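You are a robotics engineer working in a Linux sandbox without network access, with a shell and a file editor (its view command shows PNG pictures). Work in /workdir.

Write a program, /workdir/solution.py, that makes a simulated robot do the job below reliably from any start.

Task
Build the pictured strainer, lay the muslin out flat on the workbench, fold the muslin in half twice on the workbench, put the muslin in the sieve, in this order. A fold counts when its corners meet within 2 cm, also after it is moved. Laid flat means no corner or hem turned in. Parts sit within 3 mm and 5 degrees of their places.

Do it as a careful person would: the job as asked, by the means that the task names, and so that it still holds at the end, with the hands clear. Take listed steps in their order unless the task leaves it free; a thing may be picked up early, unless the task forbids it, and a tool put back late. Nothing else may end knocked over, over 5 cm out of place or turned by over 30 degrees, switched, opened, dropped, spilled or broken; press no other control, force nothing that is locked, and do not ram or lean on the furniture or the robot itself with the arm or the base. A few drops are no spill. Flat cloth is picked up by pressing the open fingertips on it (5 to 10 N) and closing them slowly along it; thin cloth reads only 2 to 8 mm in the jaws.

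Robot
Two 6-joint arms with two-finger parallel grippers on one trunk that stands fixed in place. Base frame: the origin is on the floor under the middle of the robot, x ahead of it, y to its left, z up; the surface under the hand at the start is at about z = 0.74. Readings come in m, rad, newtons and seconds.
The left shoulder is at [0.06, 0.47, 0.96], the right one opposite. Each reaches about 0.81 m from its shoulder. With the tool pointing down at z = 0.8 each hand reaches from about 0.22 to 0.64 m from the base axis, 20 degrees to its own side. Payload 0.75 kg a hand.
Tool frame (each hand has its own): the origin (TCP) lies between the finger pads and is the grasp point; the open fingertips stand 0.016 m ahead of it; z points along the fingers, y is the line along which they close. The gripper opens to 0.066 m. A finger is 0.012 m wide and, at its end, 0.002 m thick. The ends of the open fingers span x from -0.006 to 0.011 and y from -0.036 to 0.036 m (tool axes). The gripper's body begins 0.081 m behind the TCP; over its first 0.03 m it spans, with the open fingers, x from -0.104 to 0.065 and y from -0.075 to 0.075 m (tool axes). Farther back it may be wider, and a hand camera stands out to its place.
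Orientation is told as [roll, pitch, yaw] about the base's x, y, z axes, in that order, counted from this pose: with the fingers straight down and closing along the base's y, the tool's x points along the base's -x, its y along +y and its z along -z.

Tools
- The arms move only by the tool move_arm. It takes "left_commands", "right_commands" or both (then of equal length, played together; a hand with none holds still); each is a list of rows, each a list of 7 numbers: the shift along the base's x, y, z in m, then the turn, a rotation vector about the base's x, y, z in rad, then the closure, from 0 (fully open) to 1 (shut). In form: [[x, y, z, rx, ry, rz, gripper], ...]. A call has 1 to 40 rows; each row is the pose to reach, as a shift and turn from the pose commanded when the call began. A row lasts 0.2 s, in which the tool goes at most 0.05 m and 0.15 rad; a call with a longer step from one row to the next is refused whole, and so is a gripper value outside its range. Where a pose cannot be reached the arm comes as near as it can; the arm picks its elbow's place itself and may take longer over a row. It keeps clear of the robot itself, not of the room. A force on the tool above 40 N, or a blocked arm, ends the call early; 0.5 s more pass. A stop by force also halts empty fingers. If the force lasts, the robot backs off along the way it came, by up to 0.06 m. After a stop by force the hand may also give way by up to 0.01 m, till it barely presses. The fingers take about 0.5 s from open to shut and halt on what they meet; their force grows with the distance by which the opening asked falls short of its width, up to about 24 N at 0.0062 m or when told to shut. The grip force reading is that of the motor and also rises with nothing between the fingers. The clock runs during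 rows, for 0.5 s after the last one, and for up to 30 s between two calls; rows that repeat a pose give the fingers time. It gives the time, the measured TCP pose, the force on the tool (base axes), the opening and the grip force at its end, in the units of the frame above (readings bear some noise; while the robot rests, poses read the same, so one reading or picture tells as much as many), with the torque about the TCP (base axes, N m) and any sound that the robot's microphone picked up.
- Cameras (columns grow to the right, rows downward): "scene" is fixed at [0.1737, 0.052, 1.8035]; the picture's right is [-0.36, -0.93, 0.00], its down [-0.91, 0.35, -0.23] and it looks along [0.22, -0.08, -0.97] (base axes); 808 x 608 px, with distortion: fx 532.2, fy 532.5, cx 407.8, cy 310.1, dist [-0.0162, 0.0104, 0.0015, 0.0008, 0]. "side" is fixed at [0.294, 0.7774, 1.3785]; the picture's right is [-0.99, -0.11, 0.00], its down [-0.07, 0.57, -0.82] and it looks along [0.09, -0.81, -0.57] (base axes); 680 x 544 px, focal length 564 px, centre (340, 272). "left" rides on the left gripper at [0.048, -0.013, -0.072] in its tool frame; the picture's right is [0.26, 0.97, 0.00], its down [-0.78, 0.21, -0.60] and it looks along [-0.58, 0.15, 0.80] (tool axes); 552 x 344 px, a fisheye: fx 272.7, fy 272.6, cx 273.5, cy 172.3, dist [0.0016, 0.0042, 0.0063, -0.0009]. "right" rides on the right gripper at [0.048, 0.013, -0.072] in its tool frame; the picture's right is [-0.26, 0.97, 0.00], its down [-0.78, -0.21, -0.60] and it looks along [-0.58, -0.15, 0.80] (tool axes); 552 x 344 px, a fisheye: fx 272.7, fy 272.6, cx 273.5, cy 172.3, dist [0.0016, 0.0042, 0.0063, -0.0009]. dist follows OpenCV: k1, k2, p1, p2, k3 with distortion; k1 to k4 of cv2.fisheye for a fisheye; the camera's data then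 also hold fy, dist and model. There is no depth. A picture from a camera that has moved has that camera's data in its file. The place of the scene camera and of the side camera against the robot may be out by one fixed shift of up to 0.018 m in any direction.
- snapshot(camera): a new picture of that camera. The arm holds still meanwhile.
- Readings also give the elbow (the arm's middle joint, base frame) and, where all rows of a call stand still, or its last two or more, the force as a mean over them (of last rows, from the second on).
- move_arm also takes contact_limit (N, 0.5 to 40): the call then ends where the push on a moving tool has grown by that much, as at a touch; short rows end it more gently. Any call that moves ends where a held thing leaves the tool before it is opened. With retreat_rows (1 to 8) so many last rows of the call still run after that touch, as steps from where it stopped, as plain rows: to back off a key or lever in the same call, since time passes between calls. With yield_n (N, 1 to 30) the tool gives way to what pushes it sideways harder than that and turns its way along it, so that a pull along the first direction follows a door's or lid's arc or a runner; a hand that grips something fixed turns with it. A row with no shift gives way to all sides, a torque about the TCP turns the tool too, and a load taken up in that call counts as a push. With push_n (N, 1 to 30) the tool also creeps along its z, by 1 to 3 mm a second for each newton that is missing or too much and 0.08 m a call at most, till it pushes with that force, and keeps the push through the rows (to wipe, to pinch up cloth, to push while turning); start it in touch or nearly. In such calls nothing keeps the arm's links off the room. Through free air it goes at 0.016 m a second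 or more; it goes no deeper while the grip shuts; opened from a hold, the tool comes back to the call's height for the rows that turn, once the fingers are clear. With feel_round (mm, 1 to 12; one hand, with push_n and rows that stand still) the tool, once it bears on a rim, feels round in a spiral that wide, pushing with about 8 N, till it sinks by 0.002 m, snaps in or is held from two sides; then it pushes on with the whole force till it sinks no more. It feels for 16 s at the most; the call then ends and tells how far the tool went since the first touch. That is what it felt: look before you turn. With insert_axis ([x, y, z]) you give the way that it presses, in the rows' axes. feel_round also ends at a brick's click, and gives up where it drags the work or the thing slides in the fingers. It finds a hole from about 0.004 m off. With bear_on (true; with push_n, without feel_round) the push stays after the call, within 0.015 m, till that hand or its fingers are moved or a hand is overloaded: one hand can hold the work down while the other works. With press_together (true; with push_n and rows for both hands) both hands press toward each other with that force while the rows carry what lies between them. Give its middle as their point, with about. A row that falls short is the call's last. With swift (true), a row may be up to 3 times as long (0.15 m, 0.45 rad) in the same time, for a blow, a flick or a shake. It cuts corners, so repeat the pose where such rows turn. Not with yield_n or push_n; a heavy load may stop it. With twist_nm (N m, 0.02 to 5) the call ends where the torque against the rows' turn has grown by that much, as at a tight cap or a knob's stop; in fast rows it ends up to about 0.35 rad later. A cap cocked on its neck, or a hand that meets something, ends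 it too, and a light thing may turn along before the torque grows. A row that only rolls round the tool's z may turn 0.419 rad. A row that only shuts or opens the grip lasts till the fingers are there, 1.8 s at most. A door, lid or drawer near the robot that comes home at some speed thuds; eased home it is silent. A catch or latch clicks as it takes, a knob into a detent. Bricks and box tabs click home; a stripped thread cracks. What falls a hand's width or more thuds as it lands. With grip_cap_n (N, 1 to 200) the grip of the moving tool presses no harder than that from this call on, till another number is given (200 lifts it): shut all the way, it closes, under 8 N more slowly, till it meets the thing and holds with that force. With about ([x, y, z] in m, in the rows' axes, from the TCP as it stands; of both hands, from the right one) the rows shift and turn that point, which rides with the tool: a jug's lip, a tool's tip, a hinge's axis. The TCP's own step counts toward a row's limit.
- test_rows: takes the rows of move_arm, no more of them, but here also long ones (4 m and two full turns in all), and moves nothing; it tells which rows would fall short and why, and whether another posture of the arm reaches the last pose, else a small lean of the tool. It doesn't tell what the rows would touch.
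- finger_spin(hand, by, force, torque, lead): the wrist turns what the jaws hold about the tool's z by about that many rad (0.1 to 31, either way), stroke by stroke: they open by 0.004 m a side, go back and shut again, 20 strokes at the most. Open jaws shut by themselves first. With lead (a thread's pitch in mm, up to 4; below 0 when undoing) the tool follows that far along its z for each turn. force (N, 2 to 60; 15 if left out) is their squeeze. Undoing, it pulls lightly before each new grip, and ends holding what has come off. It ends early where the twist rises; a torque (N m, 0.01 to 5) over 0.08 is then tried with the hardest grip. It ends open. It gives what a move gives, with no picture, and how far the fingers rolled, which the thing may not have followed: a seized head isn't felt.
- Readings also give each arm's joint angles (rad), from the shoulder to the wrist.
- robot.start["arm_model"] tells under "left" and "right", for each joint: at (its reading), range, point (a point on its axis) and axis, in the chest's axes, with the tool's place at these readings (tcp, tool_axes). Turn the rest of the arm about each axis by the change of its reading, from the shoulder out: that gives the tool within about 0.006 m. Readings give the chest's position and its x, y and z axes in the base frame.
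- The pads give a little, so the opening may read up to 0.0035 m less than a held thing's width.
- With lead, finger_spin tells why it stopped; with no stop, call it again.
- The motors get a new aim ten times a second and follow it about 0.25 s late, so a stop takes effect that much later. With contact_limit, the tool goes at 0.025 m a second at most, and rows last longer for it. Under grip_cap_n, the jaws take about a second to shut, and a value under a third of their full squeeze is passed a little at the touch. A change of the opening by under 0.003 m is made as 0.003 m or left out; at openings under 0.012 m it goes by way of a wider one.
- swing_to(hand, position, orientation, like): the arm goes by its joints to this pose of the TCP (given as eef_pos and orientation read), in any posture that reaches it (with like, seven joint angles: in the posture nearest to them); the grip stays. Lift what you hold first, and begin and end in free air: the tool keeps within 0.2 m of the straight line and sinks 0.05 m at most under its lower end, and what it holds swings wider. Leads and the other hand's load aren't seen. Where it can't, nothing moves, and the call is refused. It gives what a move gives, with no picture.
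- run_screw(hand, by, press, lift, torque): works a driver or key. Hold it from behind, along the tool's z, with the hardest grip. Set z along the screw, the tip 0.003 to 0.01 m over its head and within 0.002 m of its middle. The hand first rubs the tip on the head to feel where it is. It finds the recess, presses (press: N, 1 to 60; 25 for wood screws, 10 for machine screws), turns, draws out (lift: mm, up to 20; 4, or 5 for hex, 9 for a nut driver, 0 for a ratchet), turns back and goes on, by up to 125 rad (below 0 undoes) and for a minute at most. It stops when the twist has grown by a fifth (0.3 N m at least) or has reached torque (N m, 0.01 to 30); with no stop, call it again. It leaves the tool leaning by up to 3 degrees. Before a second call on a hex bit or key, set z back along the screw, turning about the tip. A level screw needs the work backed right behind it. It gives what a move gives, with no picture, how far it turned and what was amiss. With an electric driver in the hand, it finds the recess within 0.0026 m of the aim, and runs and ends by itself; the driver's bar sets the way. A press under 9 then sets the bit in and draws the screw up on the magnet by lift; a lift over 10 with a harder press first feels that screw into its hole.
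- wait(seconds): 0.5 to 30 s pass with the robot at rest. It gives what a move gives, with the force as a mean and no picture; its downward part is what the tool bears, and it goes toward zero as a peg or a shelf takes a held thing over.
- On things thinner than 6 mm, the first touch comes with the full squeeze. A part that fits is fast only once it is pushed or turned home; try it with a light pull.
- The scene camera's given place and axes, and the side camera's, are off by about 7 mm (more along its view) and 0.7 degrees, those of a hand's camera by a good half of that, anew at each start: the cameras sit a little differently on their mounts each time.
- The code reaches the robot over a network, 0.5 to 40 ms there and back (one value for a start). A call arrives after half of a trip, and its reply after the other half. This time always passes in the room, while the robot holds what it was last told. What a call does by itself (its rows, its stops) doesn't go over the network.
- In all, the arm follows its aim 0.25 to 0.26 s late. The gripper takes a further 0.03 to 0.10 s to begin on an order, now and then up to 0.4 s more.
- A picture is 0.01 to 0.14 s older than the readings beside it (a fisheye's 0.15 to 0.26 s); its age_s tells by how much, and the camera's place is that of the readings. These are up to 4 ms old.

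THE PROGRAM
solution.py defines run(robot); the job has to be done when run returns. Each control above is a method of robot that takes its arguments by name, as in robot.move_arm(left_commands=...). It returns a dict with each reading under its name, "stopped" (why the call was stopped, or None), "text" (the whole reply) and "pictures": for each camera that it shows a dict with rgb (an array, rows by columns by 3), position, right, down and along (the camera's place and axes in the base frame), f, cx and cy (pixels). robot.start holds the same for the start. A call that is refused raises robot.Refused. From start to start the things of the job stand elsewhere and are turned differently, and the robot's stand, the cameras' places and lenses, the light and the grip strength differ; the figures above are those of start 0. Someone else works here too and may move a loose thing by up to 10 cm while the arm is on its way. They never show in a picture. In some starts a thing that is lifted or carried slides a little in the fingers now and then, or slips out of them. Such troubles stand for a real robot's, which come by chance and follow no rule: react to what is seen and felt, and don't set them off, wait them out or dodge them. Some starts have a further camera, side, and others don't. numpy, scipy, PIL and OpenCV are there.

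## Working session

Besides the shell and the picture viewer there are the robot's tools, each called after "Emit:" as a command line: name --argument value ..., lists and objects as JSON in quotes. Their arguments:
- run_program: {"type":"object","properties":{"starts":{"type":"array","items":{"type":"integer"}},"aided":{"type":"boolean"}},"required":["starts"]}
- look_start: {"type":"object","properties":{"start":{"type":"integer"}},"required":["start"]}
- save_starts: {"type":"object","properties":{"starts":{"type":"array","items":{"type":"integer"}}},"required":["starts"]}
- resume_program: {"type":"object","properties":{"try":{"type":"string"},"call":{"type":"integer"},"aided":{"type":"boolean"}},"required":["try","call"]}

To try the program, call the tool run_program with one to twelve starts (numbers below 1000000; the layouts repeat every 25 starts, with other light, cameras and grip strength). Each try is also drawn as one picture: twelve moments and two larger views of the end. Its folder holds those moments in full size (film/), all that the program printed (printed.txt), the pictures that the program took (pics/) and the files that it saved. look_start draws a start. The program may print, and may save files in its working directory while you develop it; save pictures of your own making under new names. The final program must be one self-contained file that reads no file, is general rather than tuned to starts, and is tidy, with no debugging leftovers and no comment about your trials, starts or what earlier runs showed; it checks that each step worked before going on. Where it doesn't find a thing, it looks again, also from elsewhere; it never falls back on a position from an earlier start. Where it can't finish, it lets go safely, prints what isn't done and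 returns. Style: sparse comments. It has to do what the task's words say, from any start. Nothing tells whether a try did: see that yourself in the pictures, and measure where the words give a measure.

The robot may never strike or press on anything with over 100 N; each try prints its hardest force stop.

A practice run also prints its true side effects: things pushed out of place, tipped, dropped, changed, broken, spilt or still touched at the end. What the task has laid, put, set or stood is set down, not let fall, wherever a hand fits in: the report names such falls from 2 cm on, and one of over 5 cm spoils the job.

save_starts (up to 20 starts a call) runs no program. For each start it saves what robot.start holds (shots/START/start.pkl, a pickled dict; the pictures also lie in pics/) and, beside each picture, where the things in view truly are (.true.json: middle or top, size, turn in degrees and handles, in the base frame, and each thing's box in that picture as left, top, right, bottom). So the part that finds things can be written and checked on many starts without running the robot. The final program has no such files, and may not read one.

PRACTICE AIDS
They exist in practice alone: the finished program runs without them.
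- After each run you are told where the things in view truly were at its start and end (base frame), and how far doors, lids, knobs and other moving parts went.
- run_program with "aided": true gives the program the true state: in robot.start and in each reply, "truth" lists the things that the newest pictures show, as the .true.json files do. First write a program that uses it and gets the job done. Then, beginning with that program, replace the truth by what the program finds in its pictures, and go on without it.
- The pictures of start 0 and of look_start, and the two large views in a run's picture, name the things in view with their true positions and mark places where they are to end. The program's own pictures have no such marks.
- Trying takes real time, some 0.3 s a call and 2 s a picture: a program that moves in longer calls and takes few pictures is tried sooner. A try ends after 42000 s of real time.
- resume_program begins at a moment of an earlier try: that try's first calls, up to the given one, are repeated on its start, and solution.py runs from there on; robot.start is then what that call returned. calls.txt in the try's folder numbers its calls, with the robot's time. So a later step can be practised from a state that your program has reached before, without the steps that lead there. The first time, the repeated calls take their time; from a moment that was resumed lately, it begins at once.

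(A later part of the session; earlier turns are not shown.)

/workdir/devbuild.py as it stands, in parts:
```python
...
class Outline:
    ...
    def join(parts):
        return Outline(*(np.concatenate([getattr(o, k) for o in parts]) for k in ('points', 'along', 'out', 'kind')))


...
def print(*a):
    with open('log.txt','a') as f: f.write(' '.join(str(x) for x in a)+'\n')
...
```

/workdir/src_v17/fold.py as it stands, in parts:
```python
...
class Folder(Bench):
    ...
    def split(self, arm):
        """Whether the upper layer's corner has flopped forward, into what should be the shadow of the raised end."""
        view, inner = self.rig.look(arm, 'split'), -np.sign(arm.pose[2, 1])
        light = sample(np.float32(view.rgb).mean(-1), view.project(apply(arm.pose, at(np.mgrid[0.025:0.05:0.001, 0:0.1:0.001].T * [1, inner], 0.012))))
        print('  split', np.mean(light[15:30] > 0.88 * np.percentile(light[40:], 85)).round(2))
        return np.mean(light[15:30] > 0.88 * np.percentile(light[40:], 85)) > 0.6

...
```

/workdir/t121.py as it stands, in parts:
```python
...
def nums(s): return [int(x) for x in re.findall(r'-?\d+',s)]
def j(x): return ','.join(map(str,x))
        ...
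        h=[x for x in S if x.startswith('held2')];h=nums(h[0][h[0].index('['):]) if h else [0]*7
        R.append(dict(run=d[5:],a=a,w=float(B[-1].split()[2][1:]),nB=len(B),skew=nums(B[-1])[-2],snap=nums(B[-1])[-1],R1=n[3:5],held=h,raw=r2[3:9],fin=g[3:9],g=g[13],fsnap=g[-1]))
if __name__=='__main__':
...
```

```bash
cd /workdir; sed -i "s/R1=n\[3:5\],/R1=n[3:5],L1=n[1:3],z1=n[5:9],S=S,L=L[:i],/" t121.py; cat > t125.py <<'EOF'
import sys;sys.argv=['','083','084','085','086']
from t121 import *
for r in sorted(R,key=lambda r:-r['g'])[:24]:
    S=r['S'];c=nums([x for x in S if x.startswith('COMB')][0])[3:9];fo=[nums(x) for x in S if x.startswith('folded')]
    end=[nums(x)[13] for x in S if x.startswith('END')];st=[x for x in r['L'] if x.startswith('state')][-1].split()[3:7]
    pk=fo[-1] if len(fo)>1 else [0]*8
    print(r['run'][-3:],r['a'],r['w'],'st',j(x.split('/')[1].split('z')[0] for x in st),'L1',j(r['L1']),'R1',j(r['R1']),'| raw',j(r['raw'][:2]),j(r['raw'][2:4]),j(r['raw'][4:]),'| comb',j(c[:2]),j(c[2:4]),j(c[4:]),'| fin',j(r['fin'][:2]),j(r['fin'][2:4]),j(r['fin'][4:]),'g%d'%r['g'],'P',j(pk[:4]),max(pk[4:]),end)
EOF
python3 t125.py
```

```text
189 1 2.1 st 4,12,5,6 L1 1,-6 R1 -6,27 | raw -7,-7 29,-54 17,-22 | comb -6,-16 61,-24 9,-14 | fin -7,-15 55,-29 5,-18 g64 P 1,-7,-2,-4 2 [75]
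178 3 2.0 st 2,29,4,15 L1 11,-2 R1 30,10 | raw -5,1 36,0 9,-1 | comb -3,-4 31,21 8,-4 | fin -3,2 34,20 4,-3 g41 P -3,0,-1,-9 0 []
192 2 2.3 st 4,8,5,6 L1 3,-6 R1 8,5 | raw 4,-7 25,17 24,-13 | comb -1,-17 1,21 10,-6 | fin -1,-17 -1,20 4,-10 g37 P 38,-3,-20,10 29 []
178 1 2.0 st 4,9,4,4 L1 3,-2 R1 -5,7 | raw -5,-1 6,38 7,18 | comb 0,-3 -28,18 -18,5 | fin 0,1 -27,20 -20,8 g34 P 14,-1,14,0 11 []
132 1 1.9 st 4,8,6,6 L1 -18,-16 R1 7,-2 | raw -22,-9 -12,3 -8,-9 | comb -10,-21 -13,-10 -3,-23 | fin -11,-17 -15,-10 -9,-28 g29 P 6,-4,-3,0 5 []
139 1 5.3 st 1,8,5,12 L1 -6,13 R1 -5,8 | raw -4,14 -10,21 -2,-54 | comb -12,9 -22,4 -16,-8 | fin -13,14 -28,8 -23,-3 g29 P 7,-5,1,16 12 [31]
186 4 2.3 st 4,1,8,4 L1 9,4 R1 0,6 | raw 4,5 20,-24 15,-61 | comb -8,-16 11,19 26,-18 | fin -8,-15 3,12 13,5 g29 P 6,-6,-3,16 10 []
178 2 2.0 st 4,5,11,11 L1 2,-1 R1 -4,-4 | raw 1,-1 4,-16 -6,-21 | comb 1,0 22,-12 13,-21 | fin 3,7 1,9 8,-18 g28 P 4,-3,-5,3 8 []
154 3 2.4 st 9,6,3,7 L1 -11,1 R1 1,6 | raw -12,2 17,15 14,1 | comb -8,-6 -10,17 3,-4 | fin -7,-6 -12,17 -4,-8 g27 P 26,-3,-2,-3 11 []
165 1 2.0 st 13,11,6,9 L1 -9,1 R1 -6,12 | raw -13,2 -3,-2 8,-3 | comb -13,-18 -3,-9 5,-2 | fin -15,-19 -6,-7 4,-3 g25 P 1,0,-2,5 1 []
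192 1 2.0 st 4,7,7,3 L1 2,-9 R1 -8,1 | raw 0,-7 -13,-12 4,-16 | comb -10,-24 -2,-20 13,-20 | fin -12,-21 -5,-19 9,-22 g24 P 7,-15,-3,14 8 []
179 2 2.2 st 6,17,4,16 L1 0,3 R1 -2,17 | raw -6,1 17,-15 15,-7 | comb -8,-6 13,-6 9,-2 | fin -8,-6 14,-8 2,-6 g22 P -4,-2,0,-6 0 [25]
184 2 3.5 st 20,6,9,7 L1 12,-16 R1 -4,2 | raw 11,-18 6,5 38,-70 | comb 17,-4 1,8 18,-6 | fin 16,-2 0,12 6,-6 g22 P 7,-9,-4,0 5 []
198 1 2.2 st 5,14,7,1 L1 5,-6 R1 11,3 | raw 5,-6 24,-8 13,-12 | comb 0,-3 15,9 13,-5 | fin -4,1 13,13 12,-5 g21 P 0,-2,-4,6 6 [18]
199 1 2.3 st 3,9,6,1 L1 -8,-7 R1 8,20 | raw -11,-4 2,4 -6,-8 | comb -4,-7 -11,5 -11,-7 | fin -4,-3 -17,13 -17,-4 g21 P 9,-6,3,6 11 []
172 3 2.3 st 3,12,4,6 L1 7,1 R1 -4,13 | raw 8,4 -7,-4 -1,-11 | comb 3,8 -1,-10 2,-9 | fin 3,9 -2,-9 0,-10 g20 P 5,-4,-2,9 7 []
142 1 2.1 st 2,7,4,11 L1 -4,-8 R1 8,-4 | raw -13,-8 3,13 6,-1 | comb -4,-16 -7,0 0,-13 | fin -5,-10 -7,-3 -2,-19 g19 P 3,-6,-1,3 4 [184]
193 1 2.0 st 2,10,4,6 L1 1,1 R1 6,12 | raw -1,2 13,10 -1,-6 | comb -3,-1 3,14 4,-7 | fin -2,6 2,17 3,-2 g19 P 8,0,-2,-1 6 []
156 3 5.0 st 10,22,4,9 L1 2,2 R1 2,26 | raw 2,5 6,-12 15,0 | comb -1,5 12,-9 4,-5 | fin 0,7 14,-6 2,-7 g18 P -2,-1,0,3 2 [18]
194 3 3.1 st 3,11,3,14 L1 -6,-2 R1 3,9 | raw -7,0 13,-8 5,-6 | comb 0,-5 20,2 9,-2 | fin 0,-2 16,2 -1,-5 g18 P -4,-3,-4,-6 1 [19]
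183 1 4.5 st 3,15,7,3 L1 9,5 R1 16,22 | raw 6,6 11,-9 1,1 | comb 0,6 15,-3 -1,-8 | fin 1,7 14,-3 -3,-8 g17 P -1,-2,-1,5 3 [17]
184 1 2.3 st 6,6,3,8 L1 9,-3 R1 2,9 | raw 0,0 28,5 3,6 | comb 0,2 10,15 0,1 | fin 1,2 16,1 -1,-1 g17 P -3,-4,-3,-3 1 []
194 2 3.6 st 4,6,5,6 L1 16,1 R1 -3,11 | raw 1,2 13,-9 21,-10 | comb -3,0 9,10 18,6 | fin -1,8 7,15 15,6 g17 P -3,-9,-2,6 7 []
133 1 3.0 st 9,18,1,7 L1 -7,1 R1 -9,14 | raw -9,2 -9,-1 5,-18 | comb -10,-9 -4,-14 3,-8 | fin -9,-7 -3,-15 -2,-9 g16 P -2,-1,1,1 7 [22]
```

```bash
cd /workdir; cat > t126.py <<'EOF'
import sys;sys.argv=['','081','082','083','084','085','086']
from t121 import *
out=[]
for r in R:
    S=r['S'];k=[i for i,x in enumerate(S) if x.startswith('RAW2')][0];C=[i for i,x in enumerate(S) if x.startswith('COMB')]
    if not C: continue
    c=np.reshape(nums(S[C[0]])[3:9],(3,2));sl=[nums(x) for x in S[k:C[0]] if x.startswith('slide')]
    if not sl or abs(sl[0][3])<20: continue
    a=np.radians(sl[0][3]);M=np.array([[np.cos(a),np.sin(a)],[-np.sin(a),np.cos(a)]]);d=c-np.reshape(r['raw'],(3,2))@M
    n=int(r['run'][9:]);out.append((n%25,n,r['a'],r['w'],j(d[0].round().astype(int)),j(np.reshape(r['fin'],(3,2))[0]-c[0]),'m'+j(sl[0][4:6])))
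for o in sorted(out): print(*o,end=' | ')
EOF
python3 t126.py
```

```text
0 150 2 2.0 -1,0 1,3 m2,0 | 0 175 1 2.9 -3,-2 -1,6 m2,2 | 1 151 2 4.6 1,-5 2,3 m1,2 | 1 176 1 4.2 3,-3 2,3 m1,2 | 2 127 1 3.0 1,-2 3,1 m1,0 | 3 153 1 2.4 2,0 2,4 m2,2 | 3 153 2 3.1 -3,1 1,0 m0,0 | 3 178 1 2.0 2,1 0,4 m1,0 | 3 178 2 2.0 0,0 2,7 m2,1 | 3 178 3 2.0 1,-1 0,6 m0,0 | 4 154 3 2.4 1,2 1,0 m0,-1 | 4 179 1 2.9 -1,0 0,3 m1,1 | 4 179 2 2.2 -3,-2 0,0 m0,1 | 5 180 1 1.9 2,2 0,3 m2,3 | 6 156 3 5.0 1,0 1,2 m2,1 | 6 181 2 3.0 -3,-3 0,2 m1,0 | 7 132 1 1.9 0,1 -1,4 m1,1 | 7 182 2 2.4 3,-6 -12,-10 m2,2 | 8 133 1 3.0 -2,-4 1,2 m0,1 | 8 183 1 4.5 1,-2 1,1 m1,0 | 9 184 1 2.3 0,2 1,0 m0,1 | 9 184 2 3.5 -3,1 -1,2 m-1,-1 | 10 185 2 2.2 -1,-9 0,7 m1,0 | 11 186 4 2.3 -7,-22 0,1 m2,2 | 12 187 1 2.9 1,-2 -1,6 m0,-2 | 13 163 1 3.1 0,-3 0,0 m0,0 | 13 163 2 3.2 -1,1 0,2 m0,0 | 13 188 1 4.8 3,3 -1,4 m1,2 | 14 139 1 5.3 1,2 -1,5 m0,-1 | 14 189 1 2.1 -6,-6 -1,1 m1,1 | 15 165 1 2.0 -3,-10 -2,-1 m2,2 | 15 165 2 2.5 -1,1 -3,1 m2,1 | 15 190 1 4.3 -5,-2 1,7 m2,2 | 16 166 2 2.2 0,3 1,-1 m-1,1 | 16 191 1 4.5 1,4 0,2 m0,1 | 17 142 1 2.1 -1,-1 -1,6 m1,3 | 17 192 1 2.0 -15,-19 -2,3 m1,1 | 17 192 2 2.3 -9,-15 0,0 m1,1 | 18 193 1 2.0 -1,-2 1,7 m1,3 | 19 194 2 3.6 -2,-2 2,8 m1,1 | 19 194 3 3.1 5,0 0,3 m1,1 | 20 195 1 5.0 1,-2 0,2 m2,1 | 21 146 1 1.9 1,2 -1,1 m0,0 | 22 172 3 2.3 0,0 0,1 m0,0 | 22 197 1 2.5 -11,0 0,-1 m1,2 | 23 148 2 3.6 -3,-2 1,4 m0,0 | 23 198 1 2.2 -8,-3 -4,4 m1,0 | 24 174 4 1.9 1,-1 0,2 m1,1 | 24 199 1 2.3 1,4 0,4 m1,1 | 24 199 2 1.9 5,3 0,2 m1,0 | 
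```

```bash
cd /workdir; grep -n "def dev_low" -A3 src/dev.py | cut -c1-240; cat > t127.py <<'EOF'
import glob,re,sys,numpy as np
def nums(s): return [int(x) for x in re.findall(r'-?\d+',s)]
def j(x): return ','.join(map(str,x))
out=[]
for d in sorted(glob.glob('runs/08[3-6]_start*')):
    n=int(d[14:])
    for s in open(d+'/log.txt'):
        s=s.strip()
        if s.startswith('stance'): st=nums(s.split('] [')[1])
        if s.startswith('jutted'): ju=nums(s)
        if s.startswith('FOLD2'): F=nums(s[5:])
        if s.startswith('low'): lo=nums(s)
        if s.startswith('scooped'): out.append((n%25,n,j(st[:2]),'j%d'%ju[0],'F',j(F[3:5]),'fing',j(lo[0:3:2]),'tips',*[j(lo[k:k+3:2]) for k in (3,6,9,12)],s.split()[1]))
for o in sorted(out): print(*o)
EOF
python3 t127.py
```

```text
146:def dev_low(f,spot):
147-    a=f.left;f.rig.look(a,'low');p=apply(a.pose,[0,a.width/2,TIP]);print('  low',mm([*(f.local(p[:2])-spot),p[2]-BENCH]),'tips',*[mm([*(f.local(c[:2])-spot),c[2]-BENCH]) for c in layers(f)])
148-def dev_scooped(f):
149-    a=f.left;f.rig.look(a,'pinched')
0 150 18,17 j-2 F 3,3 fing -14,-17 tips -24,-18 -23,-13 -20,7 -28,6 4.1
0 175 18,17 j2 F 1,2 fing -13,-18 tips -15,-21 -19,-16 -26,-2 -26,-3 2.9
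1 151 7,26 j-2 F -1,2 fing -4,-21 tips -11,-14 -30,-1 -23,-1 -25,5 2.4
1 176 7,26 j0 F -2,3 fing -5,-25 tips -14,-16 -26,-3 -25,-3 -23,1 2.7
2 127 7,24 j2 F 2,2 fing -6,-22 tips -11,-7 -17,5 -24,5 -24,14 2.7
3 153 7,26 j-1 F 2,-1 fing -4,-25 tips -10,-14 -24,-2 -21,-3 -22,8 7.1
3 153 7,26 j-2 F 2,-1 fing -4,-26 tips -12,-14 -24,-1 -20,-3 -20,4 2.7
3 153 7,26 j-2 F 4,1 fing -4,-25 tips -29,-3 -26,-2 -26,1 -26,15 3.1
4 179 11,24 j-4 F -8,-6 fing -7,-25 tips -1,-18 -22,-18 -12,-1 -23,10 5.4
4 179 11,24 j0 F -1,0 fing -8,-23 tips -15,-12 -24,1 -25,2 -24,9 6.5
5 180 18,21 j-2 F 2,0 fing -11,-21 tips -24,-11 -28,3 -28,4 -16,25 3.7
6 156 14,27 j-1 F 0,7 fing -9,-29 tips -16,-16 -20,-7 -14,-2 -27,6 2.7
6 181 14,27 j-1 F -5,-3 fing -10,-27 tips -16,-10 -25,-4 -24,5 -26,4 2.6
7 132 12,28 j-2 F -11,-17 fing -7,-28 tips -7,-1 -19,-10 -21,2 -23,5 2.4
7 132 12,28 j-2 F -11,-17 fing -8,-27 tips -5,-1 -18,-8 -21,2 -23,7 2.2
7 132 12,28 j-3 F -11,-17 fing -5,-31 tips -12,-4 -18,-15 -22,-1 -23,3 3.6
7 132 12,28 j0 F -11,-17 fing -7,-30 tips -10,-4 -19,-13 -19,1 -21,6 2.4
7 182 12,28 j-3 F -1,-5 fing -6,-33 tips -21,-7 -23,-11 -17,-3 -28,9 2.8
8 133 14,25 j-1 F -9,-7 fing -12,-22 tips -17,-1 -27,-5 -24,3 -24,14 2.5
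8 183 12,25 j-2 F 1,7 fing -10,-28 tips -16,-16 -21,-4 -11,-1 -29,0 2.7
9 184 22,22 j-4 F 1,2 fing -14,-9 tips 3,-25 -6,-23 -12,-12 -29,-12 1.8
10 185 15,17 j0 F -1,2 fing -11,-21 tips -23,-4 -23,-1 -16,-1 -27,8 2.9
12 187 14,21 j-2 F -3,-1 fing -12,-22 tips -16,-18 -32,-4 -23,8 -27,15 3.1
13 163 18,21 j-1 F 11,6 fing -14,-19 tips -19,-10 -16,4 -27,-3 -23,17 2.7
13 163 18,21 j-1 F 2,6 fing -14,-21 tips -13,-20 -22,-9 -24,-10 -26,-2 2.9
13 188 19,22 j1 F -2,3 fing -15,-21 tips -12,-16 -24,0 -22,6 -21,13 2.5
14 139 9,24 j-1 F -13,14 fing -8,-26 tips 2,2 -5,1 -21,4 -21,4 2.0
14 189 7,24 j-2 F -7,-15 fing -4,-22 tips -8,-9 -30,0 25,5 -20,1 2.2
15 165 14,27 j-3 F -15,-19 fing -10,-26 tips -13,-6 -34,-9 -23,0 -13,8 1.6
15 190 14,27 j0 F -5,-1 fing -10,-26 tips -23,-11 -32,2 -20,0 -27,9 2.4
16 166 9,24 j-1 F -2,6 fing -4,-21 tips -23,-5 -20,-5 -24,-5 -22,6 2.5
16 191 9,24 j0 F 10,1 fing -7,-23 tips -26,-3 -16,-3 -21,11 -23,13 3.8
17 142 11,26 j-3 F -5,-10 fing -5,-21 tips -2,-7 -25,-4 -24,1 -26,8 2.1
17 142 11,26 j-3 F -5,-10 fing -5,-24 tips -5,-8 -26,-2 -24,3 -24,6 2.1
17 142 11,26 j-3 F -5,-10 fing -7,-24 tips -1,-9 -23,-7 -24,-4 -25,2 2.1
17 142 11,26 j0 F -5,-10 fing -8,-26 tips -7,-8 -21,-3 -21,3 -22,7 2.3
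19 194 14,27 j2 F 0,-2 fing -9,-26 tips -19,-4 -22,-5 -6,10 -24,11 6.2
20 195 14,25 j-2 F -3,5 fing -13,-27 tips -26,-9 -28,-3 -19,5 -21,7 2.8
21 146 13,18 j-2 F -2,8 fing -7,-20 tips -23,-7 -22,-3 -22,-3 -24,6 3.2
22 197 18,21 j-2 F -3,9 fing -14,-19 tips -20,-15 -25,1 -25,1 -27,6 2.7
23 148 11,24 j-2 F 0,10 fing -8,-24 tips -23,-15 -27,-8 -26,-6 -25,6 2.7
23 148 11,24 j-4 F 0,10 fing -7,-25 tips -19,-21 -32,-9 -33,-9 -31,4 7.5
23 198 11,24 j2 F -4,1 fing -5,-22 tips -11,-13 -23,-5 -6,13 -13,11 2.2
24 174 17,25 j3 F 1,1 fing -12,-24 tips -12,-10 -19,-3 -26,-3 -26,6 1.9
24 199 17,25 j0 F 1,6 fing -14,-23 tips -24,-3 -22,-2 -22,18 -27,20 3.4
```

```bash
cd /workdir; ls; wc -l src/*.py; cat src/fold.py | sed -n 1,420p
```

```text
__pycache__
bak_src.tgz
big.pkl
bl.sh
cl.sh
corners.npy
crops.py
devbuild.py
devlib.py
e1.py
e2.py
e3.py
ed.py
eg.sh
f2.sh
fake.py
fakestrip.py
final_v1.py
first.py
fl.sh
flib.py
gaps.py
hands.py
heaps.pkl
last.sh
lastof.py
lg.sh
m3.sh
mk.sh
mock.py
mock2.py
mock3.py
mock3_all.py
mock3_one.py
mock3_stages.py
mock3_stages_old.py
pics
pv.py
queue.txt
raw.py
rl.sh
runs
sheet.py
shots
show.py
smoke.py
smokeb.py
solution.py
src
src_v1
src_v10
src_v11
src_v12
src_v13
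src_v14
src_v15
src_v16
src_v17
src_v18
src_v2
src_v3
src_v4
src_v5
src_v6
src_v7
src_v8
src_v9
st.py
start0
states
strip.py
sum.py
sv.py
t100.py
t101.py
t102.py
t103.py
t104.py
t105.py
t106.py
t107.py
t108.py
t109.py
t110.py
t111.py
t112.py
t113.py
t114.py
t115.py
t116.py
t117.py
t118.py
t119.py
t120.py
t121.py
t122.py
t123.py
t124.py
t125.py
t126.py
t127.py
t7.py
t80.py
t81.py
t82.py
t83.py
t84.py
t85.py
t86.py
t87.py
t88.py
t89.py
t90.py
t91.py
t92.py
t93.py
t94.py
t95.py
t96.py
t97.py
t98.py
t99.py
tags.py
tr.py
tv.py
ugate.py
ulib.py
useq.py
v
vv.py
zv.py
   277 src/arm.py
    62 src/arm0.py
   147 src/base.py
   445 src/build.py
   129 src/calib.py
   154 src/cloth.py
   204 src/dev.py
   177 src/edges.py
    34 src/exp1.py
    33 src/exp10.py
    16 src/exp11.py
    67 src/exp12.py
    31 src/exp13.py
    25 src/exp14.py
    68 src/exp15.py
    85 src/exp16.py
     5 src/exp17.py
    26 src/exp18.py
    27 src/exp19.py
    24 src/exp2.py
    16 src/exp20.py
    14 src/exp21.py
    30 src/exp22.py
    13 src/exp23.py
    27 src/exp24.py
    34 src/exp25.py
    10 src/exp26.py
    31 src/exp27.py
    26 src/exp28.py
    18 src/exp3.py
    17 src/exp30.py
    28 src/exp31.py
    16 src/exp4.py
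    13 src/exp5.py
    20 src/exp6.py
     9 src/exp7.py
    67 src/exp8.py
    37 src/exp9.py
   874 src/fold.py
   464 src/fold_gather.py
   192 src/fold_old.py
   521 src/fold_roll.py
    54 src/job.py
    19 src/main.py
   192 src/parts.py
   172 src/reach.py
     1 src/var.py
  4951 total


class Pinch:
    """Where the fingertips press, counted from the hem inward; how much lower the outer one stands; the force;
    the inner one's share of the closing; and the openings between which the hold is good."""

    def __init__(self, outer, inner, lower, force=7.0, share=0.0, good=(0.00115, GAPE)):
        self.inner, self.gap, self.rock = inner, inner - outer, -lower / (inner - outer)
        self.force, self.share, self.good = force, share, good


AT_HEM = [Pinch(-0.006, 0.024, 0.0006), Pinch(-0.007, 0.028, 0.0013), Pinch(-0.009, 0.038, 0.002)]
TOP_LAYER = [Pinch(0.01, depth, 0.0, 7.0, 0.5) for depth in (0.038, 0.044, 0.054)]
BOTH_LAYERS = [Pinch(-0.005, depth, lower, 11.0, good=(0.0017, 0.0065)) for depth, lower in ((0.035, 0.0016), (0.041, 0.0026), (0.041, 0.0005))]
FOR_HEAP = [(1, AT_HEM, (0, -1)), (-1, TOP_LAYER, (1, 0)), (-1, TOP_LAYER, (1, 0)), (0, TOP_LAYER, (1, 0))]
FOR_STRIP, FOR_PACKET = [(1, TOP_LAYER, (-0.5, -1)), FOR_HEAP[1]], [(0, TOP_LAYER, (-1, 0.3))]
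STRIP, PACKET = np.array([SIDE + 0.004, SIDE / 2 + 0.001, SIDE + 0.007, SIDE / 2 - 0.001]), SIDE / 2 + np.array([0.008, 0.008, 0.006, 0.007])
GYRATION = 0.146
WIPES = [Pinch(depth - 0.064, depth, -0.004, 5.0) for depth in (0.108, 0.08, 0.058)]


class Grip:
    """How a hand pinched the cloth: where, how deep, its lean, and its closing line's skew to the normal of the held edge."""

    def __init__(self, arm, T, p, e, normal, depth):
        (yaw, tilt), bearing = yaw_and_tilt(T), arm.bearing(p)
        self.p, self.e, self.normal, self.depth = p, e, normal, depth
        self.skew = wrap(heading(e) - heading(normal))
        self.yaw, self.lean, self.rock = bearing + wrap(yaw - bearing) - self.skew, tilt @ toward(yaw), tilt @ toward(yaw + np.pi / 2)

    def face(self, normal):
        self.yaw, self.normal = self.yaw + wrap(heading(normal) - heading(self.normal)), normal

    def attitude(self, way=None):
        """Yaw and tilt that leave the cloth untwisted while it hangs, or while it runs from the fingers along a way."""
        if way is None:
            return self.yaw, self.lean * toward(self.yaw) + np.clip(self.skew, -1.2, 1.2) * turned(self.normal, np.pi / 2)
        skew = self.skew * np.sign(way @ self.normal)
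        self.e = turned(way, np.clip(skew, -0.5, 0.5))
        return self.yaw + skew, turned(np.array([self.lean, self.rock]), self.yaw + skew)


class Scoop:
    """A hand slanting along the bench's edge, so that its lower finger can dip beside it and pass under a jutting corner.

    The wrist may be nearly straight in this stance, so its joints are held still."""
    BITE, DROOP, STACK, ASKEW = 0.026, 0.009, 0.015, 0.35
    FINGER = np.array([[x * (0.0065 + 0.42 * back), y * (0.002 + 0.28 * back), -back] for x in (-1, 1) for y in (0, 1) for back in np.arange(0, 0.06, 0.002)])

    def __init__(self, arm, place, ahead, yaw, slant, roll):
        R = spin(2, yaw) @ spin(1, roll) @ rot([-slant, 0, 0]) @ DOWN
        self.arm, self.R, self.dip = arm, spin(2, heading(ahead)) @ R, min(-GAPE * R[2, 1] - self.STACK, self.DROOP - self.BITE * R[2, 2])
        finger, bite = self.FINGER @ R.T, (self.DROOP - self.dip) / R[2, 2]
        self.out, self.under = finger[finger[:, 2] < self.dip, 0].max() + 0.002, 0.012 + self.dip * R[1, 2] / R[2, 2]
        self.jut = 0.032 + 0.6 * max(self.out - 0.015, 0)
        self.q = arm.ik(self.placed(self.R, place - self.out * ahead, -self.dip))
        self.cost = 0.3 * self.out + 0.6 * max(self.out - 0.015, 0) - bite + 0.01 * (roll + abs(yaw - 0.6) - slant)
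        self.angles = np.round([yaw, slant, roll], 2)

    @staticmethod
    def placed(R, xy, height, opening=GAPE):
        return frame(R, at(xy, BENCH + height) - R @ [0, opening / 2, TIP])

    def pose(self, xy, height, opening=GAPE, eased=0.0):
        """The hand's pose with its lower fingertip at a place; as eased goes to 1 the wrist goes over into a well bent posture."""
        q = self.q.copy()
        roll, pitch = np.interp(eased, [0, 0.3, 1], [q[3], q[3], 0]), np.interp(eased, [0, 0.3, 1], [q[4], max(q[4], 0.25), 0.5])
        q[3:] = roll, pitch, q[3] + q[5] - roll
        for _ in range(10):
            q[:3] = (q + self.arm.ik(self.placed(self.arm.fk(q)[:3, :3], xy, height, opening)))[:3] / 2
        return self.arm.fk(q)

    def way_out(self, start, end, opening=GAPE):
        return [self.pose(p[:2], p[2], opening, t) for p, t in zip(np.linspace(start, end, 11), np.linspace(0, 1, 11))]


class Bench:
    """The free part of the bench: finds the muslin on it, and pinches, leads, drags and smooths it."""
    NEAR, FAR, EDGE, END = -0.232, 0.17, -0.12, -0.55
    BRINK = -0.241

    def __init__(self, job):
        self.job, self.rig = job, job.rig
        self.left, self.right = job.rig.arms
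        self.bench = job.board @ inv(BOARD_FROM_STAND)
        self.ahead, self.leftward = self.bench[:2, 0], self.bench[:2, 1]
        self.plan = Plan(self.bench[:2, 3] + [-0.34, -0.66], self.bench[:2, 3] + [0.28, -0.02], 0.001)
        u, w = self.local(self.plan.grid()).transpose(2, 0, 1)
        self.zone = (u > self.NEAR) & (u < self.FAR) & (w < self.EDGE) & (w > self.END)
        self.hands = Hands(self.rig, self.obstacles())
        self.home, self.grips = self.choose_home(), {}

    def world(self, uw):
        return apply(self.bench, at(uw, 0.0))[..., :2]

    def local(self, xy):
        return apply(inv(self.bench), at(xy, 0.0))[..., :2]

    def strainer(self):
        tall = SEAT - BOARD + SIEVE_TALL
        points = [square(SIEVE, z, STEP, n=16).points for z in (tall, tall - 0.024, tall - 0.048, 0.02)]
        points += [[[a * 0.1, b * 0.1, z] for a, b in CORNERS for z in np.arange(0.03, 0.11, 0.015)]]
        return apply(self.job.stand, np.vstack(points))

    def obstacles(self):
        around = [np.linspace([self.NEAR, self.END - 0.01, 0.045], [self.FAR, self.END - 0.01, 0.045], 30),
                  np.linspace([-0.18, -0.06, 0.012], [-0.18, 0.18, 0.012], 16)]
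        around += [np.linspace([self.FAR + 0.02 + 0.3 * z, self.END, z], [self.FAR + 0.02 + 0.3 * z, 0.1, z], 40) for z in (0.05, 0.12, 0.19, 0.26)]
        return np.vstack([self.strainer(), apply(self.bench, np.vstack(around))])

    def choose_home(self):
        """Where the muslin's near left corner is to lie, so that both hands get to their places and the scene camera sees all of it."""
        u, w = np.meshgrid(np.arange(self.NEAR + 0.016, -0.16, 0.004), np.arange(self.END + SIDE + 0.052, self.EDGE - 0.02, 0.004))
        A = self.world(np.stack([u, w], -1).reshape(-1, 2))
        needs = (self.left, 0, 0.68), (self.left, SIDE * self.ahead, 0.775), (self.right, SIDE * self.ahead, 0.69)
        spare = np.min([reach - norm(A + d - arm.shoulder[:2]) for arm, d, reach in needs], 0)
        eye, top = self.rig.scene_pose[:3, 3], self.strainer()
        shadow = self.local(eye + (top - eye) * (BENCH - eye[2]) / (top - eye)[:, 2:])[:, 1].min()
        return A[np.argmax(np.minimum(spare, 0) - 0.1 * norm(A - self.world([-0.19, -0.18])) - np.maximum(0.25 - A[:, 0], 0)
                           - 0.3 * np.clip(w.ravel() + 0.015 - shadow, 0, 0.03))]

    def follow_strainer(self):
        sieve, seen = find_sieve(self.rig.look(None, 'strainer'), SEAT)
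        if seen > 0.45:
            self.job.stand = level(flat(sieve), BOARD)
            self.hands.obstacles = self.obstacles()

    def make_room(self):
        """Pushes the strainer a little back on its board, by the socket of its near right leg, if the left hand has to lean past it."""
        arm, stand = self.right, self.job.stand
        way = unit(stand[:3, 0] + stand[:3, 1])
        length = min((0.048 - self.local(stand[:2, 3])[0]) / (way[:2] @ self.ahead), 0.1)
        if length > 0.015 and norm(self.home + 0.15 * self.ahead - self.left.shoulder[:2]) > 0.685:
            socket = apply(stand, [-SOCKET, -SOCKET, 0.02]) - 0.0135 * way
            track = (-0.06, 0.22, 0.3), (-0.04, 0.12, 0.97), (-0.02, 0.03, 0.97), (-0.012, 0, 0.97)
            path = [arm.hold(socket + d * way + z * UP, lean=lean) for d, z, lean in track]
            self.rig.go(arm, *path, grip=1 - 0.02 / GAPE)
            self.rig.go(arm, arm.hold(socket + length * way, lean=0.97), step=0.006, gain=0)
            self.rig.go(arm, *path[::-1], self.job.rest(arm))
            self.follow_strainer()
            self.home = self.choose_home()

    def silhouette(self, view, height):
        hidden = cover(view, self.strainer())
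        for arm in [] if view.fisheye else self.rig.arms:
            cover(view, apply(arm.pose, PALE_PLATE), hidden)
        mask = largest((self.plan.draw(view, BENCH + height, creamy(view) * (1 - hidden)) > 0.5) & self.zone)
        bare = self.plan.draw(view, BENCH + height, green(view))
        return Patch(self.plan, mask, np.maximum(bare, ~self.zone)) if mask is not None and mask.sum() > 2000 else None

    def see(self, tag='', height=0.003):
        """The muslin from the scene camera, or from the right hand's if something hides a part of it."""
        patch = self.silhouette(self.rig.look(None, tag), height)
        if patch is None or np.sum(~patch.free) > 30:
            middle = self.home + SIDE / 2 * (self.ahead - self.leftward)
            eye = at(middle - 0.1 * toward(self.right.bearing(middle)), BENCH + 0.47)
            self.rig.go(self.right, peer(self.right, eye, at(middle, BENCH)), step=0.048, grip=0.0)
            patch = self.silhouette(self.rig.look(self.right, 'overview'), height) or patch
        if patch is None:
            raise Failure('the muslin is not on the free part of the bench')
        return patch

    def close_up(self, arm, xy, tag='above'):
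        view, plan = self.rig.look(arm, tag), Plan(xy - 0.06, xy + 0.06, 0.0005)
        redness, _, light = cv2.GaussianBlur(tints(view), (0, 0), 1.5).transpose(2, 0, 1)
        clear = 1 - fingers(view, (redness > 0.06) | (light < -1))
        cloth, bare = (plan.draw(view, BENCH + 0.002, layer * clear) for layer in (creamy(view), green(view)))
        mask = largest((cloth > 0.5) & (self.local(plan.grid())[..., 0] > self.BRINK + 0.004))
        return Patch(plan, mask, bare) if mask is not None and mask.sum() > 400 else None

    @staticmethod
    def cleared(view, places, share):
        """Whether cloth is left on no more than about this share of a grid of places."""
        pixels = view.project(at(places, BENCH + 0.002))
        print('  left behind', round(sample(creamy(view), pixels).mean(), 2), round(sample(green(view), pixels).mean(), 2))
        return sample((1 - share) * creamy(view) - share * green(view), pixels).mean() < 0.05

    def wish(self, arm, xy, height, yaw=None, lean=0.25, **options):
        """Fingertips over a place, leaning a little away from the other hand."""
        yaw = arm.bearing(xy) if yaw is None else yaw
        return Wish(at(xy, BENCH + height), yaw, lean * np.cos(yaw - self.facing(arm, xy)) * toward(yaw), **options)

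    def facing(self, arm, xy):
        return heading(toward(arm.bearing(xy)) - 0.5 * arm.side * self.leftward)

    def visit(self, poses, height=0.07, **options):
        """Takes empty hands to poses, over the top of whatever is in the way."""
        routes = {}
        for arm, T in poses.items():
            a, b = arm.tip, tip_of(T)
            path = self.local(a + np.linspace(0, 1, 20)[:, None] * (b - a))
            z = BENCH + (0.22 if np.any((path[:, 1] > -0.15) & (path[:, 0] > -0.2)) else height) * (norm((b - a)[:2]) > 0.06)
            routes[arm] = [at(a, max(a[2], z)), at(b, max(b[2], z))], T
        return self.hands.travel(routes, 0.048, **options)

    def withdraw(self, *arms):
        spots = {self.left: self.world([-0.25, 0.11]), self.right: self.world([-0.15, -0.58])}
        poses = self.hands.stances({arm: self.wish(arm, spots[arm], 0.25) for arm in arms or self.rig.arms})
        self.visit(poses, 0.1, grip=0.2)
        for arm, T in poses.items():
            if not arm.synced:
                self.rig.swing(arm, T)

    def aim(self, T, corner, depth):
        """T shifted to where the inner finger is to press near a corner, and the closing line into the cloth."""
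        e = T[:2, 1] * np.sign(T[:2, 1] @ corner.inward + 1e-9)
        return shifted(T, at(corner.p + depth * unit(corner.inward + e) - tip_of(T)[:2], 0.0)), at(e, 0.0)

    def grasps(self, corners, how):
        def work(T, corner):
            T, e = self.aim(T, corner, depth)
            return [shifted(rocked(T, e, how.rock), -d * e) for d in (how.gap / 2, how.share * how.gap)]

        wishes, depth = {}, how.inner
        for arm, c in corners.items():
            turn = np.clip(c.slant, -0.7, 0.7)
            p, facing = c.p + 0.7 * depth * turned(c.inward, turn / 2), self.facing(arm, c.p)
            yaw = facing + wrap(heading(c.inward) + turn - np.pi / 2 - facing, np.pi)
            wishes[arm] = self.wish(arm, p, 0, yaw, 0.0, level=True, turns=(-1.05 - turn, 1.05 - turn), flip=True, work=lambda T, c=c: work(T, c))
        return {arm: self.aim(T, corners[arm], depth) for arm, T in self.hands.stances(wishes, True).items()}

    def can_pinch(self, corners, how=AT_HEM[0]):
        try:
            return bool(self.grasps(corners, how))
        except Failure:
            return False

    def stroke(self, grasps, how, gaps, lift):
        """Presses the fingertips down while they shut or open through these gaps, one of them staying where it is."""
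        gaps = np.r_[[gaps[0]] * 4, gaps, [gaps[-1]] * 3]
        poses = {arm: [shifted(rocked(T, e, how.rock), (g / 2 + how.share * (how.gap - g)) * (how.rock * UP - e)) for g in gaps]
                 for arm, (T, e) in grasps.items()}
        self.rig.move({arm: [shifted(way[0], z * UP) for z in (0.02, 0.004)] for arm, way in poses.items()}, 0.02, grip=1 - gaps[0] / GAPE)
        poses = {arm: [shifted(way[0], 0.002 * UP), *way[1:]] for arm, way in poses.items()}
        push = np.r_[0, 0, 0.2, 0.55, np.ones(len(gaps) - 5), 0.3][:, None] * -how.force * UP
        self.rig.play(poses, {arm: 1 - gaps / GAPE for arm in poses}, {arm: push for arm in poses}, dogged=True)
        self.rig.move({arm: [shifted(way[-1], lift * UP)] for arm, way in poses.items()}, 0.014, dogged=True, gain=0)

    def pinch(self, corners, how, box):
        """Finds each corner again from close by and pinches it; gives the corners as found."""
        grasps, found = self.grasps(corners, how), {}
        self.visit({arm: shifted(T, 0.03 * UP - 0.02 * at(T[:2, 2], 0.0) - 0.7 * how.inner * e) for arm, (T, e) in grasps.items()}, grip=0.2)
        for arm, corner in corners.items():
            near = self.close_up(arm, corner.p + 0.02 * corner.inward)
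            found[arm] = near.confirm(corner, 0.012 if corner.turn == np.pi / 2 else 0.006) if near else corner
            T, e = grasps[arm] = self.aim(grasps[arm][0], found[arm], how.inner)
            offset = near.align(box, 0.012)[0] - box[0] if near and box is not None else 0
            self.grips[arm] = Grip(arm, T, tip_of(T)[:2] - offset, e[:2], turned(corner.inward, corner.slant), how.inner)
        self.stroke(grasps, how, np.linspace(how.gap, 0, 7), 0.016)
        dev_pinch(self, grasps, how)
        return found

    @staticmethod
    def holds(arm, least=0.0006, most=GAPE):
        return arm.grip == 1 and least < arm.width < most

    def take(self, corners, ways, box=None):
        for how in ways:
            if self.can_pinch(corners, how):
                corners = {arm: c for arm, c in self.pinch(corners, how, box).items() if not self.holds(arm, *how.good)}
                if not corners:
                    return
                self.release(*corners)
        raise Slip

    def release(self, *arms):
        """Opens the hands away from the cloth, so that its tips fall outward. A hem between two hands is slackened first, or it would snap back."""
        if len(arms) > 1 and all(map(self.holds, arms)):
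            self.rig.play({arm: [shifted(arm.pose, 0.0015 * unit(self.rig.other(arm).tip - arm.tip))] * 2 for arm in arms}, gain=0)
        plans = {}
        for arm in arms:
            outward, slant = at(unit(arm.pose[:2, 1]), 0.0) * -np.sign(arm.pose[:2, 1] @ self.grips[arm].e), abs(arm.pose[2, 1])
            track = np.array([(4, 0), (8, 0), (8, 0), (12, 10), (15, 40)]) + slant * np.array([(0, 5), (0, 10), (15, 12), (20, 0), (20, 0)])
            plans[arm] = [shifted(arm.pose, d * outward + z * UP) for d, z in track / 1000]
        self.rig.play(plans, {arm: [1 - 0.024 / GAPE] * 5 for arm in arms}, gain=0, dogged=True)

    def slide(self, places, gap=0.064, turn=0.0):
        """Presses the right hand's fingertips on the cloth and slides it over the bench through some places, turning evenly on the way."""
        arm, start = self.right, places[0]
        steps = np.vstack([start] + [np.linspace(a, b, int(norm(b - a) / 0.013) + 2) for a, b in zip(places, places[1:])] + [places[-1]] * 2)
        moves = np.diff(steps, axis=0, prepend=[start])
        turns = turn * np.cumsum(norm(moves)) / (norm(moves).sum() + 1e-6)

        def way(T):
            return [level([*p, a]) @ level([*-start, 0]) @ T for p, a in zip(steps, turns)]

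        wish = self.wish(arm, start, 0.001, heading(self.ahead) + 0.3 - turn, 0.0, level=True, turns=(-0.6, 1.2), work=lambda T: way(T)[::-2])
        T = self.hands.stances({arm: wish})[arm]
        self.visit({arm: shifted(T, 0.04 * UP)}, grip=1 - gap / GAPE)
        self.rig.go(arm, shifted(T, 0.002 * UP), step=0.015)
        self.rig.play({arm: way(T)}, forces={arm: [-2 * UP, *at(150 * moves[1:-1], -5.0), -UP]}, dogged=True)
        if turn:
            self.rig.play({arm: [shifted(way(T)[-1], at(np.clip(places[-1] - arm.tip[:2], -0.01, 0.01), 0.0))] * 2}, forces={arm: [-4 * UP, -UP]}, dogged=True)
        print('  slide', len(places), mm(self.local(places[-1]) - self.local(start)), round(np.degrees(turn)), 'miss', mm(self.local(arm.tip[:2]) - self.local(places[-1])))
        self.rig.go(arm, shifted(way(T)[-1], 0.04 * UP), step=0.015, dogged=True, gain=0)

    def lead(self, tracks, way=None, step=0.035, **options):
        """Leads hands that hold cloth through places over the bench; at the end the cloth hangs, or runs along a way."""
        ends = self.hands.stances({arm: Wish(track[-1] + BENCH * UP, *self.grips[arm].attitude(way)) for arm, track in tracks.items()})
        paths = self.hands.route({arm: ([p + BENCH * UP for p in track[:-1]], ends[arm]) for arm, track in tracks.items()})
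        strainer = self.strainer()
        room = min(gap_to(between(A, B, t), strainer) for arm, path in paths.items() for A, B in zip([arm.pose, *path], path) for t in (0.33, 0.67, 1))
        if room < 0:
            print('  ROOM', mm(room))
        if room < -0.008 or self.rig.move(paths, step, gain=0.8 * (len(tracks) < 2), **options)['stopped'] or not all(map(self.holds, tracks)):
            raise Slip
        for _ in range(2):
            if any(not arm.synced and apart(arm.pose, T)[0] > 0.008 for arm, T in ends.items()) and way is not None:
                print('  again', *[mm(apart(arm.pose, T)[0]) for arm, T in ends.items()])
                self.rig.move({arm: [T] for arm, T in ends.items()}, step, gain=0.1)

    def draw(self, starts, along, track, way=None, step=0.03):
        """Leads hands from their starts through steps along a direction and up."""
        self.lead({arm: [p + at(d * along, h) for d, h in track] for arm, p in starts.items()}, way, step)

    def hoist(self, places):
        """Lifts the held cloth to hang from some places, and lets it come to rest."""
        self.lead({arm: [at(arm.tip, max(arm.tip[2] - BENCH, 0.03)), at(0.6 * arm.tip + 0.4 * p, 0.7 * p[2]), p] for arm, p in places.items()}, rest=4)

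    def put_down(self):
        """Draws whatever still hangs from a hand out over the bench toward home, and lets go."""
        arms, diagonal = [arm for arm in self.rig.arms if self.holds(arm)], unit(self.ahead - self.leftward)
        if any(arm.tip[2] > BENCH + 0.045 for arm in arms):
            arm, other = arms[-1], self.rig.other(arms[-1])
            self.rig.jaws({other: 0.04})
            self.withdraw(other)
            track = [arm.tip + 0.05 * UP] + [at(self.home + d * diagonal, BENCH + h) for d, h in ((0.24, 0.37), (0.24, 0.3), (0.04, 0.04))]
            self.hands.travel({arm: (track, self.hands.stances({arm: self.wish(arm, self.home + 0.022 * diagonal, 0.015)})[arm])}, 0.035)
            arms = [arm]
        if arms:
            self.release(*arms)
        self.withdraw()


class Folder(Bench):
    PATIENCE = 2200

    def __init__(self, job):
        super().__init__(job)
        self.began, self.creased, self.stance = self.rig.clock, np.zeros(4), None

    @property
    def spent(self):
        return (self.rig.clock - self.began) / self.PATIENCE

    @property
    def tolerance(self):
        """How far the cloth's outline may be off; it takes creases with handling, so more is put up with as time goes by."""
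        return 0.0075 + 0.025 * self.spent ** 4

    def pair(self, first, second, hand):
        """Corners for the left and the right hand; hand is 1 if the cloth lies to the left of the edge between them."""
        return {self.left: first.slanted(hand * np.pi / 4), self.right: second.slanted(-hand * np.pi / 4)}

    def take_edge(self, corners, box=None, ways=AT_HEM):
        self.take(corners, ways, box)
        for grip in self.grips.values():
            grip.face(np.sign(corners[self.left].slant) * self.ahead)

    def stretch(self):
        """Draws the hanging cloth taut, moving the right hand out until it trails its command; gives the span to keep."""
        arm, start = self.right, self.right.pose
        room = min(self.local(arm.tip)[1] - self.END - 0.03, 0.36 - norm(self.left.tip - arm.tip))
        for d in np.arange(0.02, room, 0.02):
            self.rig.go(arm, shifted(start, at(-d * self.leftward, 0.0)), step=0.014, gain=0)
            lag = d + (arm.pose - start)[:2, 3] @ self.leftward
            DEV.setdefault('lags', []).append(int(mm(lag)))
            if not all(map(self.holds, self.rig.arms)):
                raise Slip
            if lag > 0.006:
                break
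        print('  stretch', DEV.pop('lags', ''), mm(norm(self.left.tip - arm.tip)))
        return norm(self.left.tip - arm.tip) - 0.004

    def lay(self):
        """Hangs the cloth from both hands and draws it out over the bench toward the robot."""
        first, length = at(self.home + 0.02 * self.ahead - 0.012 * self.leftward, 0.0), SIDE - 0.018
        far = max([length] + [d for d in length + np.arange(0, 0.07, 0.005) if norm(first[:2] + d * self.ahead - self.left.shoulder[:2]) < 0.8
                              and self.local(first)[0] + d < self.FAR - 0.03])
        top, across = first + at(far * self.ahead, length + 0.025), at(-self.leftward, 0.0)
        self.hoist({self.left: top, self.right: top + np.clip(norm(self.left.tip - self.right.tip), 0.19, 0.21) * across})
        span, short = self.stretch(), at(self.left.tip - top, 0.0)
        dev_hang(self)
        track = first + np.array([short + at((far - 0.01) * self.ahead, length), at(0.025 * self.ahead, 0.024), 0.012 * UP])
        self.lead({self.left: track, self.right: track + (span - np.array([[0], [0.006], [0.01]])) * across}, self.ahead, 0.03)

    def drape(self, places):
        """Draws the lower half of the cloth up over the bench's edge; from these places it would hang down to home."""
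        out = self.NEAR - 0.024 - self.local(self.home)[0]
        self.hoist({arm: p + at(out * self.ahead, 0.025) for arm, p in places.items()})
        track = [(out, -0.06), (0.05, -0.075), (0.11, -0.09), (SIDE / 2 + 0.012, -0.095), (SIDE / 2 + 0.004, 0.01 - SIDE / 2)]
        self.draw(places, self.ahead, track, None, 0.025)

    def spread(self, hand, ways, side):
        """Lays a heap out by the corner at home and the one furthest to a side, or by that one alone if hand is 0.

        Whichever corner hung lowest lies furthest away afterwards."""
        print('  spread', hand)
        self.creased = np.array([1, 1, 0, 0])
        for attempt in range(4):
            patch = self.see('heap', 0.01)
            corners = patch.corners()
            first = max(corners, key=lambda c: c.p @ (0.5 * self.leftward - 0.85 * self.ahead) + 0.012 * c.turn)
            seconds = sorted(corners, key=lambda c: -self.local(c.p) @ side - 0.004 * c.turn)
            if not hand:
                self.take({self.right: seconds[0]}, ways)
                self.rig.go(self.right, shifted(self.right.pose, 0.06 * UP))
                break
            for second in seconds[:3 if attempt > 1 and norm(first.p - self.home) < 0.035 else 1]:
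                if self.can_pinch(self.pair(first, second, hand), ways[0]):
                    self.take_edge(self.pair(first, second, hand), None, ways)
                    return self.lay()
            shift = self.home - first.p + 0.02 * first.inward
            shift -= max(self.local(patch.rim + shift)[:, 1].max() + 0.004 - self.EDGE, 0) * self.leftward
            if not attempt and norm(shift) > 0.03:
                start = patch.middle + (0.1 * patch.area / SIDE ** 2 - 0.01) * unit(shift)
                self.slide([start, start + shift], 0.045)
            else:
                self.slide([first.p + 0.022 * first.inward, self.home + 0.012 * (self.ahead - self.leftward)], 0.013)
            self.withdraw(self.right)
```

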